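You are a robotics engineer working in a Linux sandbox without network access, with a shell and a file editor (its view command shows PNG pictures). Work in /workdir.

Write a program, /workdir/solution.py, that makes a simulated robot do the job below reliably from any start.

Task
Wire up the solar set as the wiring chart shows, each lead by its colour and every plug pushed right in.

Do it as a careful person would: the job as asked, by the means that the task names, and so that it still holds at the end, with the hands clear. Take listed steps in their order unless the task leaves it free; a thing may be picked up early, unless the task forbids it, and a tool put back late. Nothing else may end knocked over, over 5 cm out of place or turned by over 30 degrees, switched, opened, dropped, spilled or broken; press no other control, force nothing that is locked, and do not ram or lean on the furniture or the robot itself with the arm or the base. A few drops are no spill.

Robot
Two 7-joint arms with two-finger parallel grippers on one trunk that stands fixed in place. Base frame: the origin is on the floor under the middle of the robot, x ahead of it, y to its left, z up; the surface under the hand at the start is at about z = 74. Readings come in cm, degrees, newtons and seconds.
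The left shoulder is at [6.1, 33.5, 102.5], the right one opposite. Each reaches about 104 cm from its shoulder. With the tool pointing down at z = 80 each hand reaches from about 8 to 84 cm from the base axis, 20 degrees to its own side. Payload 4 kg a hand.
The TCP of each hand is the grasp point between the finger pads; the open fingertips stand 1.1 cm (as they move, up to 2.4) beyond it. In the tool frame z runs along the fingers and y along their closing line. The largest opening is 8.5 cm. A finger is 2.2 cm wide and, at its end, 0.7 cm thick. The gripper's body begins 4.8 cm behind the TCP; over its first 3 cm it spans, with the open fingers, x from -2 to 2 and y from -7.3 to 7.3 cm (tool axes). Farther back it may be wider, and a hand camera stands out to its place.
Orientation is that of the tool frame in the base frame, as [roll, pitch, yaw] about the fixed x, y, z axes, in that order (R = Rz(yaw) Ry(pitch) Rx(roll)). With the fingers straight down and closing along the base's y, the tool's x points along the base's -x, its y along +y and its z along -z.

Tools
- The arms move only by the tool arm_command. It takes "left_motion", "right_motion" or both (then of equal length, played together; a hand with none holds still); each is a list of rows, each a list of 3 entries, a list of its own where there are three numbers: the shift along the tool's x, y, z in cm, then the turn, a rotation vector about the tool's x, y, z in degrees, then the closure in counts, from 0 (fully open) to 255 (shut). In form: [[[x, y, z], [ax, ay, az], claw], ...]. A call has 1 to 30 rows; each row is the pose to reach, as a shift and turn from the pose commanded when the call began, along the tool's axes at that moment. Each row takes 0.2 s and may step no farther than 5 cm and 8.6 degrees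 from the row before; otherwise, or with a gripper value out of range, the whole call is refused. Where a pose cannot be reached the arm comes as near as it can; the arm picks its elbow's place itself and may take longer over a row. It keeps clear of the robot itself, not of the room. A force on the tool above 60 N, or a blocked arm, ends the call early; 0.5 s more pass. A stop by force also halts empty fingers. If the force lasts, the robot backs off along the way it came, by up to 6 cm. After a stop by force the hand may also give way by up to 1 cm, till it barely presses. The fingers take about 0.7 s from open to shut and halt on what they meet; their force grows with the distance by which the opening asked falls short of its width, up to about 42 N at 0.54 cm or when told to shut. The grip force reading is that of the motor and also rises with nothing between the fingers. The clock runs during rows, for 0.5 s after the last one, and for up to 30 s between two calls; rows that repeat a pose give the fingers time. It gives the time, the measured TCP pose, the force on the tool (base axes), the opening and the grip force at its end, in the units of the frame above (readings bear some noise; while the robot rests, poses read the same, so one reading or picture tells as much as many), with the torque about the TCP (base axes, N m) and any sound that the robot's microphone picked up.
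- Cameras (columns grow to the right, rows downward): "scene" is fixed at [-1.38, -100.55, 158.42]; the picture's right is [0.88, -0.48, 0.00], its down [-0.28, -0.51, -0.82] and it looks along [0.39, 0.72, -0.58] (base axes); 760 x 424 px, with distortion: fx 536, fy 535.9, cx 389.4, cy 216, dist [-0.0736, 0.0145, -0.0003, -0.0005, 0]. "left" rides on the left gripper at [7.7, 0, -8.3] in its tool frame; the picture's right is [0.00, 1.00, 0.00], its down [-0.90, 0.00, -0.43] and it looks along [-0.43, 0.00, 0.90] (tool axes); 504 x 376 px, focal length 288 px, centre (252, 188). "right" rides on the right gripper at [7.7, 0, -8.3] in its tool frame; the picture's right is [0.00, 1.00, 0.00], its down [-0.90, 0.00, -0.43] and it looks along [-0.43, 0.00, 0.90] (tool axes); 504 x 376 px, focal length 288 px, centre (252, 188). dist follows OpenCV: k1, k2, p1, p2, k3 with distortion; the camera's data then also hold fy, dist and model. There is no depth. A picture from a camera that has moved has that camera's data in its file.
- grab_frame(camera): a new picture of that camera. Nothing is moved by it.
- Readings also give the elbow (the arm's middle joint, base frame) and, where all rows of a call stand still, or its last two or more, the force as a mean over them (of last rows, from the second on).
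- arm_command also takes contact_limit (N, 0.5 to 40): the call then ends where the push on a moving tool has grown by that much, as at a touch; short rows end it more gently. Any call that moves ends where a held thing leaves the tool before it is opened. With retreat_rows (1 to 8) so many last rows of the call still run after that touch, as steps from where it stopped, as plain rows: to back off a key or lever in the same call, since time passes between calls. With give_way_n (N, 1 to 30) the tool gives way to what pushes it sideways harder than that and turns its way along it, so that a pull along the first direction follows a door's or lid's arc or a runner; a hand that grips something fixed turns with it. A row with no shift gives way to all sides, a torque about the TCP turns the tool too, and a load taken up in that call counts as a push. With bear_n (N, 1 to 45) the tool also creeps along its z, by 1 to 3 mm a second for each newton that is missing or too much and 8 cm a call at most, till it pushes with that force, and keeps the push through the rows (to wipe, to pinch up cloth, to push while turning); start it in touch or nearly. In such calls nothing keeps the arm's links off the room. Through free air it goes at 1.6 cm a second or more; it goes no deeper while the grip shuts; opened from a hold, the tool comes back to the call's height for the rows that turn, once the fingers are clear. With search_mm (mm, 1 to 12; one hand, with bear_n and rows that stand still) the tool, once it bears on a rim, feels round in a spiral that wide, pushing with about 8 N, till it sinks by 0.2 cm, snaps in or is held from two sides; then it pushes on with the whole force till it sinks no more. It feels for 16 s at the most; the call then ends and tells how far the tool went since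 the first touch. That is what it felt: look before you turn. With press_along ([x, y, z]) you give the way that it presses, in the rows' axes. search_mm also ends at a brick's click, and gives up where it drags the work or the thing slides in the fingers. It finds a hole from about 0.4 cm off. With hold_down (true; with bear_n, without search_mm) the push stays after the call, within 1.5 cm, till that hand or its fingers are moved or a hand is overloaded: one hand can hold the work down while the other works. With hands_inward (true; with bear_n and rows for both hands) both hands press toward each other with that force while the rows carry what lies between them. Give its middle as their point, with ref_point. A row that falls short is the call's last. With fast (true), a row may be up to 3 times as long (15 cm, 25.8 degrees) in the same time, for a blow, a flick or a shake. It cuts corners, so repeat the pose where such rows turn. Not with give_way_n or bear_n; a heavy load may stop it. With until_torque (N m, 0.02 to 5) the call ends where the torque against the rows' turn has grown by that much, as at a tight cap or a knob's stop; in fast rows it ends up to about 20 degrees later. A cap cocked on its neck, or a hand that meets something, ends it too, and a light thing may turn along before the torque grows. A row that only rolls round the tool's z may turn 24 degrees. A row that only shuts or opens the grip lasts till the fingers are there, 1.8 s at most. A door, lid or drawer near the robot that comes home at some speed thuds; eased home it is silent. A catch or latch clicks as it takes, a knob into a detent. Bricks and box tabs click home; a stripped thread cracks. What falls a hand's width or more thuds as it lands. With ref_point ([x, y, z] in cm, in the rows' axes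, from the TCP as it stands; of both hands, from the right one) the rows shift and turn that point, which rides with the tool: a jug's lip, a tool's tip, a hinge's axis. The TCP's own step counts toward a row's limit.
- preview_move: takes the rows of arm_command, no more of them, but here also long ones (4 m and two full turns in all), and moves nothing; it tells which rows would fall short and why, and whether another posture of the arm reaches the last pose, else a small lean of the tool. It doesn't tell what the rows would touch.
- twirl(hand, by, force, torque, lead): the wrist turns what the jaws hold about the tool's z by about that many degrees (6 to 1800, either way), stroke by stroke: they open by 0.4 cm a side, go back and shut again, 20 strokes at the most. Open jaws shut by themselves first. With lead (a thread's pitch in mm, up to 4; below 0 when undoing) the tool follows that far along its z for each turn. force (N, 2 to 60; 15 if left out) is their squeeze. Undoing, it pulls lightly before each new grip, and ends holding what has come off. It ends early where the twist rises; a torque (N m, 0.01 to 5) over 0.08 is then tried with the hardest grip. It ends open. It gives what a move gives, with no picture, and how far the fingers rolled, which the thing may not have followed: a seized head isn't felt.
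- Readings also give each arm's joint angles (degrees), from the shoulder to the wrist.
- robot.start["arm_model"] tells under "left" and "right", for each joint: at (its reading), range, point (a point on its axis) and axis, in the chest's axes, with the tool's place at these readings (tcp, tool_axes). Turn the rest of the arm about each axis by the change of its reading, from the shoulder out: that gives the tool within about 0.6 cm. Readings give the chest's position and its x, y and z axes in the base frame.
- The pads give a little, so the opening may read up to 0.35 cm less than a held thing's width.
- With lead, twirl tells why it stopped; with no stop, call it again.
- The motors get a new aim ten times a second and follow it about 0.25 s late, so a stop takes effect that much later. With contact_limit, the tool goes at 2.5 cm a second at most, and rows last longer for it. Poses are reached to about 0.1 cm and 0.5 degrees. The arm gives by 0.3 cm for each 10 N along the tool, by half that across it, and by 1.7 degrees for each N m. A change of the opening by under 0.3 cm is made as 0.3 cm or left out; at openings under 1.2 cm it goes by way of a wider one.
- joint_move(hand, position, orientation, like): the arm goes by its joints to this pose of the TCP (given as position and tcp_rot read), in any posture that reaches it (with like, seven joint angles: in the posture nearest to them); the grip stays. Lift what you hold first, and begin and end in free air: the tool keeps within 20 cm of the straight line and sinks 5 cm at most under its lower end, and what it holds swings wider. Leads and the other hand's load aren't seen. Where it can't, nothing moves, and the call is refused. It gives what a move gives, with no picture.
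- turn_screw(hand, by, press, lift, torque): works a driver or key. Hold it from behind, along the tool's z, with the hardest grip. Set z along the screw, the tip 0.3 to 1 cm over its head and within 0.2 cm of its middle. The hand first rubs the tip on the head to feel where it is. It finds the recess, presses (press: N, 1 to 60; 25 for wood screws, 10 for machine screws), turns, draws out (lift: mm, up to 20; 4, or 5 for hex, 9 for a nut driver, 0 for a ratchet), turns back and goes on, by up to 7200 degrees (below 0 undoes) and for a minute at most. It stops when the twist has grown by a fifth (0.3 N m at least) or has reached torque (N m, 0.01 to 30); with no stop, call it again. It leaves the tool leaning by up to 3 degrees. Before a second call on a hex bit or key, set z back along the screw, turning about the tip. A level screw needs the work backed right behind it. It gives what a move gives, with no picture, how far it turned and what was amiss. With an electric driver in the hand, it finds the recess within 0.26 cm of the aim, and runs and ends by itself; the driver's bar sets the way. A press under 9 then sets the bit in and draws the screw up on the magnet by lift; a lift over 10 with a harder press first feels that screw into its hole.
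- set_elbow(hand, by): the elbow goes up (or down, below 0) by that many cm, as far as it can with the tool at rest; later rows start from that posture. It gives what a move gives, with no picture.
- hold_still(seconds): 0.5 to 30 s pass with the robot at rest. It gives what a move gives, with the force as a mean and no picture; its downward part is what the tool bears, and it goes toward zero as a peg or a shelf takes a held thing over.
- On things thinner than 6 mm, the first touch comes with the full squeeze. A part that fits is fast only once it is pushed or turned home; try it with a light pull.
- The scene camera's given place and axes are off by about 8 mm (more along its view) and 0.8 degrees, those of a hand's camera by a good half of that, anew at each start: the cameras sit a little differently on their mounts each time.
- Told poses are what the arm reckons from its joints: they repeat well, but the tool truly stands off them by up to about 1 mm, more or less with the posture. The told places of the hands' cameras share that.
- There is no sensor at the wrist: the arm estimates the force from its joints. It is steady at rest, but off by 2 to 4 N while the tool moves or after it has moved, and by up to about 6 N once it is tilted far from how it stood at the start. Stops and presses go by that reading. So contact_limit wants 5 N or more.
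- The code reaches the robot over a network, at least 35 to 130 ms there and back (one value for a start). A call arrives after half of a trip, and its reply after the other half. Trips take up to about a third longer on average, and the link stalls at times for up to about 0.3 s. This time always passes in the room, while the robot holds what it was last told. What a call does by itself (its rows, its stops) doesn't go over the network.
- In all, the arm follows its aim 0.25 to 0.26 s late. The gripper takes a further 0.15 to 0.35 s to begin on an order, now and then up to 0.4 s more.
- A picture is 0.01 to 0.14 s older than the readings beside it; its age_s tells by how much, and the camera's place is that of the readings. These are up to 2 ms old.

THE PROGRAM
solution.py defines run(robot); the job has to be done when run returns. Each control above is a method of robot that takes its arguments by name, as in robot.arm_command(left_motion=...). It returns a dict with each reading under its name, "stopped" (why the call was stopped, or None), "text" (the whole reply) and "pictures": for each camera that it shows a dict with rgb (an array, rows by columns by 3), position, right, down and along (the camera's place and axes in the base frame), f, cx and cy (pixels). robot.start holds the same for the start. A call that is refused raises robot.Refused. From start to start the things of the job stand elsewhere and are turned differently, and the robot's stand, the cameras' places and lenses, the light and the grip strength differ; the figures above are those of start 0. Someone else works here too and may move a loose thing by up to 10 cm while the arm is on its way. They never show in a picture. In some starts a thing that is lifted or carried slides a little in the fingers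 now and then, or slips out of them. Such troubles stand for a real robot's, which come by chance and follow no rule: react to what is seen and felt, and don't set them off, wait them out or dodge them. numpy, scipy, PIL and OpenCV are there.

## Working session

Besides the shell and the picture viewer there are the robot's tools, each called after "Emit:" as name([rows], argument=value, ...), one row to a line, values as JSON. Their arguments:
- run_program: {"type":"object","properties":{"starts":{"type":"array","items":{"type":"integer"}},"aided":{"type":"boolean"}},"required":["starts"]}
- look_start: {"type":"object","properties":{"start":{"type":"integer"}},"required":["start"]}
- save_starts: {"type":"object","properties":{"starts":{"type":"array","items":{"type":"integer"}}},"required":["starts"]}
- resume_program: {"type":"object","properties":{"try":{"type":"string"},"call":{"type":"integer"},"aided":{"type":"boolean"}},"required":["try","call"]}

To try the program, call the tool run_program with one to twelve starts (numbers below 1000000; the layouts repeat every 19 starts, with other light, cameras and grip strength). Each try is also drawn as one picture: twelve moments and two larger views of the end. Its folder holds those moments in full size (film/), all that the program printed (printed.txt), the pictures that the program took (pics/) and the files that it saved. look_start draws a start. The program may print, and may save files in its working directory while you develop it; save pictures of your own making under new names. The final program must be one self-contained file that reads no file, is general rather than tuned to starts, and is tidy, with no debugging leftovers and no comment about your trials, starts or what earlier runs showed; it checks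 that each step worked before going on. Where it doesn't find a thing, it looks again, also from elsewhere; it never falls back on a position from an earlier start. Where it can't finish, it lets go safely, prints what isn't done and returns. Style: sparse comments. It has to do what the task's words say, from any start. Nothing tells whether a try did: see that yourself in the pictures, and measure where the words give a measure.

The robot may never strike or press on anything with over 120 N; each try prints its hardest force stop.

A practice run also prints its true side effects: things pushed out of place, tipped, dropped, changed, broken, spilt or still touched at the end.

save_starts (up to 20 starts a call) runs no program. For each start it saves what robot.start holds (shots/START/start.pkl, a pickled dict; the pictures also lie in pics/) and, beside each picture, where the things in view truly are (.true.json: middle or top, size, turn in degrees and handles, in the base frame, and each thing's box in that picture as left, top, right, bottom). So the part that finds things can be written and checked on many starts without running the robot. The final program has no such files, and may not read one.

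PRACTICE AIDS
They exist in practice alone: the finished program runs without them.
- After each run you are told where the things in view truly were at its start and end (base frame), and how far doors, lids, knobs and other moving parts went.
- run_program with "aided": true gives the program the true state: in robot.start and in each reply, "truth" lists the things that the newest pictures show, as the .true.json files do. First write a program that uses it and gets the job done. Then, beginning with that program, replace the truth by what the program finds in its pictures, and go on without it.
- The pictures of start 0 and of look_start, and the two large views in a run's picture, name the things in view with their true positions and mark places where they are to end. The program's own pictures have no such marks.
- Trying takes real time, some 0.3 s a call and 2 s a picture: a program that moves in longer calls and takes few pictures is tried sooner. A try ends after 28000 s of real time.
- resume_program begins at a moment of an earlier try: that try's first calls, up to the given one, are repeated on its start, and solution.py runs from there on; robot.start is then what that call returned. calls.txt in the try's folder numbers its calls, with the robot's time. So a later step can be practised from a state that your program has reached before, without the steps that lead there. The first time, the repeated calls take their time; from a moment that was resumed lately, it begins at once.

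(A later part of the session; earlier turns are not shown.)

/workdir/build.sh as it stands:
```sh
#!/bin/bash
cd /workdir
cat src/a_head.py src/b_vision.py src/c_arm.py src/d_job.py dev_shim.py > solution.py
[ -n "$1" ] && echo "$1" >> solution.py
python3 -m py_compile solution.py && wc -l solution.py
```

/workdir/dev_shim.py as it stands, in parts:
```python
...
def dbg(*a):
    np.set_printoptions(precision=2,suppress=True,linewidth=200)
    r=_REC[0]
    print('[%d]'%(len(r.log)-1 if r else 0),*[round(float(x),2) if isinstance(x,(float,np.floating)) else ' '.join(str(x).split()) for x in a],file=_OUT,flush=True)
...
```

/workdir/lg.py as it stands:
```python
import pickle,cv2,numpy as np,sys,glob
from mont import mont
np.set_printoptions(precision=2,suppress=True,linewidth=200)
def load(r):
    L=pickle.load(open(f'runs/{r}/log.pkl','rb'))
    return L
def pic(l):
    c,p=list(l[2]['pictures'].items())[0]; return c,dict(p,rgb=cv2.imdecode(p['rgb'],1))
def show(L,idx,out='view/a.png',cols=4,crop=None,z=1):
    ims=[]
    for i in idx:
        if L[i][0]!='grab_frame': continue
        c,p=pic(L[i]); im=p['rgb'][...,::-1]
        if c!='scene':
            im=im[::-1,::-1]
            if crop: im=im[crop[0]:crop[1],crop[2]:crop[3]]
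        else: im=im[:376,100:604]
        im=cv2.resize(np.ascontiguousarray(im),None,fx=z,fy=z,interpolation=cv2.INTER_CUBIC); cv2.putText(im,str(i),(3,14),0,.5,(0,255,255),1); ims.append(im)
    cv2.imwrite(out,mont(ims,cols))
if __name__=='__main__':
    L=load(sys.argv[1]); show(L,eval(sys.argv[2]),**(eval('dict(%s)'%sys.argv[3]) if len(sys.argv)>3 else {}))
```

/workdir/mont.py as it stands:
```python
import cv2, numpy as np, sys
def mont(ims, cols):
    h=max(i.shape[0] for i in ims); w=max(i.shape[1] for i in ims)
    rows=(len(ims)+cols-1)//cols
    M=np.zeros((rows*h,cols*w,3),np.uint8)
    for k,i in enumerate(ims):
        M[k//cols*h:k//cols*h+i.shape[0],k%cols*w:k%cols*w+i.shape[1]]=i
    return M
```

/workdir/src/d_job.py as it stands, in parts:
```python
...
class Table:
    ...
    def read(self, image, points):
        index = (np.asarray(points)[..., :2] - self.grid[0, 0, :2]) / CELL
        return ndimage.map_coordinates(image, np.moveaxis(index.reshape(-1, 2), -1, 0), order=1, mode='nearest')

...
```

```bash
cd /workdir && cat rp.py t_see.py t_ortho.py | head -120; cat runs/012_start1/printed.txt | head -20
```

```text
from lg import *
import re,time
DRY=1
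exec(''.join(open(f'src/{n}.py').read() for n in ('a_head','b_vision','c_arm','d_job')))
def dbg(*a): print(*[round(float(x),2) if isinstance(x,(float,np.floating)) else x for x in a])
BGR={'yellow':(0,255,255),'red':(0,0,255),'blue':(255,80,0),'orange':(0,140,255),'green':(0,200,0),'white':(255,255,255),'black':(160,0,160)}
def labels(v):
    P=v.paint(); S=np.array([P[c] for c in CHART]); k=S.argmax(0); m=np.minimum(S.max(0),1)
    im=(np.array([BGR[c] for c in CHART])[k]*m[...,None]).astype(np.uint8); im[v.free==0]=(60,60,60)
    return im
class O: pass
def nums(s): return [np.array(x.split(),float) for x in re.findall(r'\[([-\d.e+ ]+)\]',s)]
class Replay:
    def __init__(s,r):
        s.L=load(r); s.name=r; s.dbg=[]
        for l in open(f'runs/{r}/dbg.txt'):
            m=re.match(r'\[(\d+)\] (\w+) ?(.*)',l)
            if m: s.dbg.append((int(m[1]),m[2],m[3]))
        st=dict(s.L[0][2]); st['pictures']={c:dict(p,rgb=cv2.imdecode(p['rgb'],1)) for c,p in st['pictures'].items()}
        ro=O(); ro.start=st; s.cell=Cell(ro); s.arms={a.side:a for a in s.cell.arms}
        s.coarse=frame(nums([r for i,k,r in s.dbg if k=='board'][0])[0]+[0,0,74,0])
        for a in s.cell.arms:
            a.site=a.board=s.coarse; View(a,st['pictures'][a.side]).paint()
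        for i,k,r in s.dbg:
            if k=='calibrated':
                a=s.arms[r.split()[0]]; n=nums(r); a.site=a.board=frame(n[1]); a.camera_error=n[2]; a.joint_error=n[3] if len(n)>3 else np.zeros(7)
    def view(s,i):
        c,p=pic(s.L[i]); j=i
        while 'left_opening' not in s.L[j][2]: j-=1
        s.cell.reply=s.L[j][2]; return View(s.arms[c],p)
    def grabs(s,a,b): return [i for i in range(a,min(b,len(s.L))) if s.L[i][0]=='grab_frame']
    def colour(s,i): return [r.split()[0] for j,k,r in s.dbg if k=='find' and j<=i][-1]
    def truth(s,i,colour,arm):
        return [(apply(np.linalg.inv(arm.board),x['centre']),x.get('tilt_deg',x.get('tilt'))) for x in s.L[i][2].get('truth',[]) if x['name']==colour+' plug']
def outline(v,pose,im,col=(255,255,0),parts=None):
    t=np.radians(np.arange(0,360,15))
    for part in parts or (BODY,TAIL,PIN):
        pts=np.concatenate([np.c_[np.full(24,x),r*np.cos(t),r*np.sin(t)] for x,r in part])
        cv2.polylines(im,[cv2.convexHull((v.project(apply(pose,pts))*16).astype(np.int32))],True,col,1,cv2.LINE_AA,4)
from rp import *
# usage: run:call ... shows picture + labels for last grab at or before call
ims=[]
for a in sys.argv[1:]:
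    r,i=a.split(':'); r=r if '_' in r else RUN+'_start'+r; RUN=r.split('_')[0]; R=Replay(r); g=R.grabs(0,int(i)+1)[-1]; v=R.view(g); col=R.colour(g+1)
    im=v.rgb[...,::-1].copy(); lab=labels(v); P=find_plugs(v,col)
    for p,o in P: outline(v,p,lab)
    print(a,g,col,[np.r_[place_of(p)[[0,1,3]].round(1),round(o,2)].tolist() for p,o in P],'true',[c.round(1).tolist() for c,t in R.truth(g,col,v.arm)])
    for x in (im,lab):
        x=np.ascontiguousarray(x[::-1,::-1][60:]); cv2.putText(x,f'{r[-2:]}:{g}',(3,14),0,.5,(0,255,255),1); ims.append(x)
cv2.imwrite('view/a.png',mont(ims,4))
import pickle,sys
DRY=1
exec(open('solution.py').read())
def dbg(*a): pass
from mont import mont
class R: Refused=KeyError
ims=[]
for k in range(19):
    r=R(); r.start=pickle.load(open(f'shots/{k}/start.pkl','rb'))
    Arm.move=lambda *a,**k: False
    c=Cell(r); views=[View(a,r.start['pictures'][a.side]) for a in c.arms]; c.find_board()
    x,y=np.meshgrid(np.arange(1,-32,-0.17),np.arange(14,-88,-0.17),indexing='ij'); G=np.stack([x,y,0*x+.3],-1)
    out=np.zeros(x.shape+(3,),np.uint8); best=np.full(x.shape,1e9)
    for v in views:
        v.update(); ok=v.sample(v.unhidden(),G)>.99; d=np.where(ok,np.linalg.norm(G-v.pose[:3,3],axis=-1),1e9); m=d<best
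        out[m]=v.sample(v.rgb,G)[m]; best=np.minimum(best,d)
    out=np.ascontiguousarray(out[...,::-1]); cv2.putText(out,str(k),(3,16),0,.6,(0,255,255),2); ims.append(out)
cv2.imwrite('view/a.png',mont(ims,3))
wall 2238 s, cpu 28 s
```

```bash
cd /workdir && export OMP_NUM_THREADS=1 OPENBLAS_NUM_THREADS=1 && ./build.sh && time python t_ortho.py
```

```text
1170 solution.py
real	0m5.900s
user	0m5.764s
sys	0m0.296s
```

View /workdir/view/a.png

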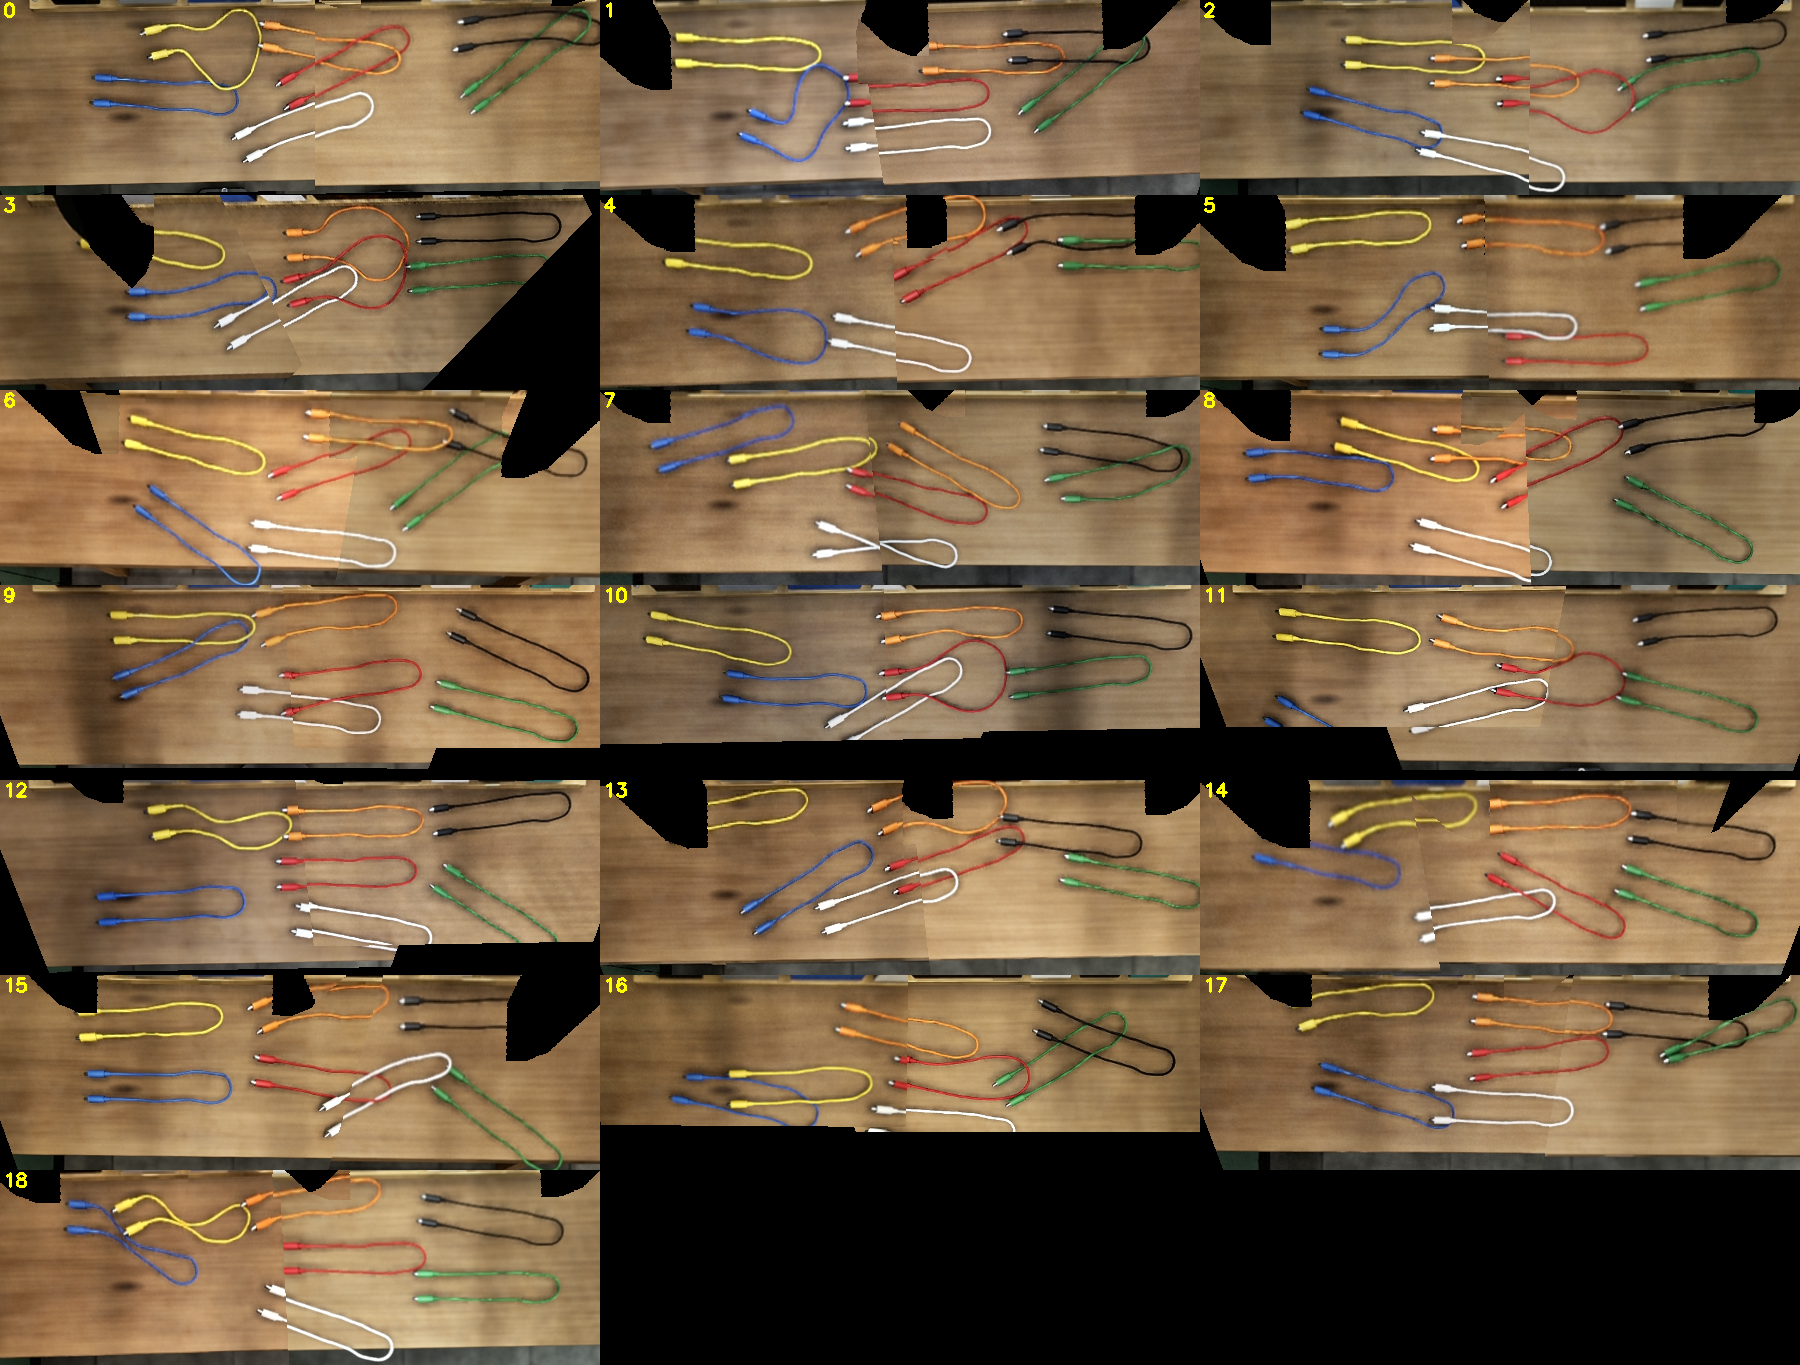

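```bash
cd /workdir && export OMP_NUM_THREADS=1 OPENBLAS_NUM_THREADS=1 && cat > t_force.py <<'E'
from lg import *
import sys,glob,re
F=[]
for d in sorted(glob.glob(f'runs/{sys.argv[1]}_*')):
    r=d.split('/')[1]; L=load(r); push={int(m[1]) for m in re.finditer(r'\[(\d+)\] push',open(d+'/dbg.txt').read())}
    for i,(n,kw,rep) in enumerate(L):
        if n!='arm_command' or 'refused' in rep or i in push: continue
        s='left' if 'left_motion' in kw else 'right'
        F.append((np.linalg.norm(rep[s+'_contact_force']),r,i,len(kw[s+'_motion']),rep[s+'_opening'],bool(rep['stopped'])))
f=np.array([x[0] for x in F]); print(len(f),np.percentile(f,[50,90,99,99.5]))
print([(x[1][9:],x[2],round(x[0]),x[3],x[4]) for x in F if x[0]>10 and x[3]>6])
E
python t_force.py 012
```

```text
3783 [ 1.68  3.24 12.51 17.34]
[('0', 63, 10, 12, 2.15), ('0', 577, 16, 18, 1.19), ('0', 578, 26, 11, 1.19), ('0', 637, 12, 8, 2.08), ('0', 651, 13, 8, 2.08), ('0', 665, 16, 8, 2.08), ('0', 680, 19, 8, 2.15), ('11', 287, 26, 12, 1.16), ('2', 529, 13, 12, 1.15), ('3', 550, 25, 9, 1.2), ('4', 358, 35, 21, 1.21), ('4', 359, 29, 9, 1.21), ('4', 364, 18, 10, 2.19), ('5', 167, 17, 11, 2.09), ('5', 169, 21, 8, 2.12), ('5', 171, 14, 9, 2.02), ('5', 173, 11, 8, 2.09), ('5', 191, 36, 18, 1.19), ('5', 192, 26, 18, 1.19)]
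```

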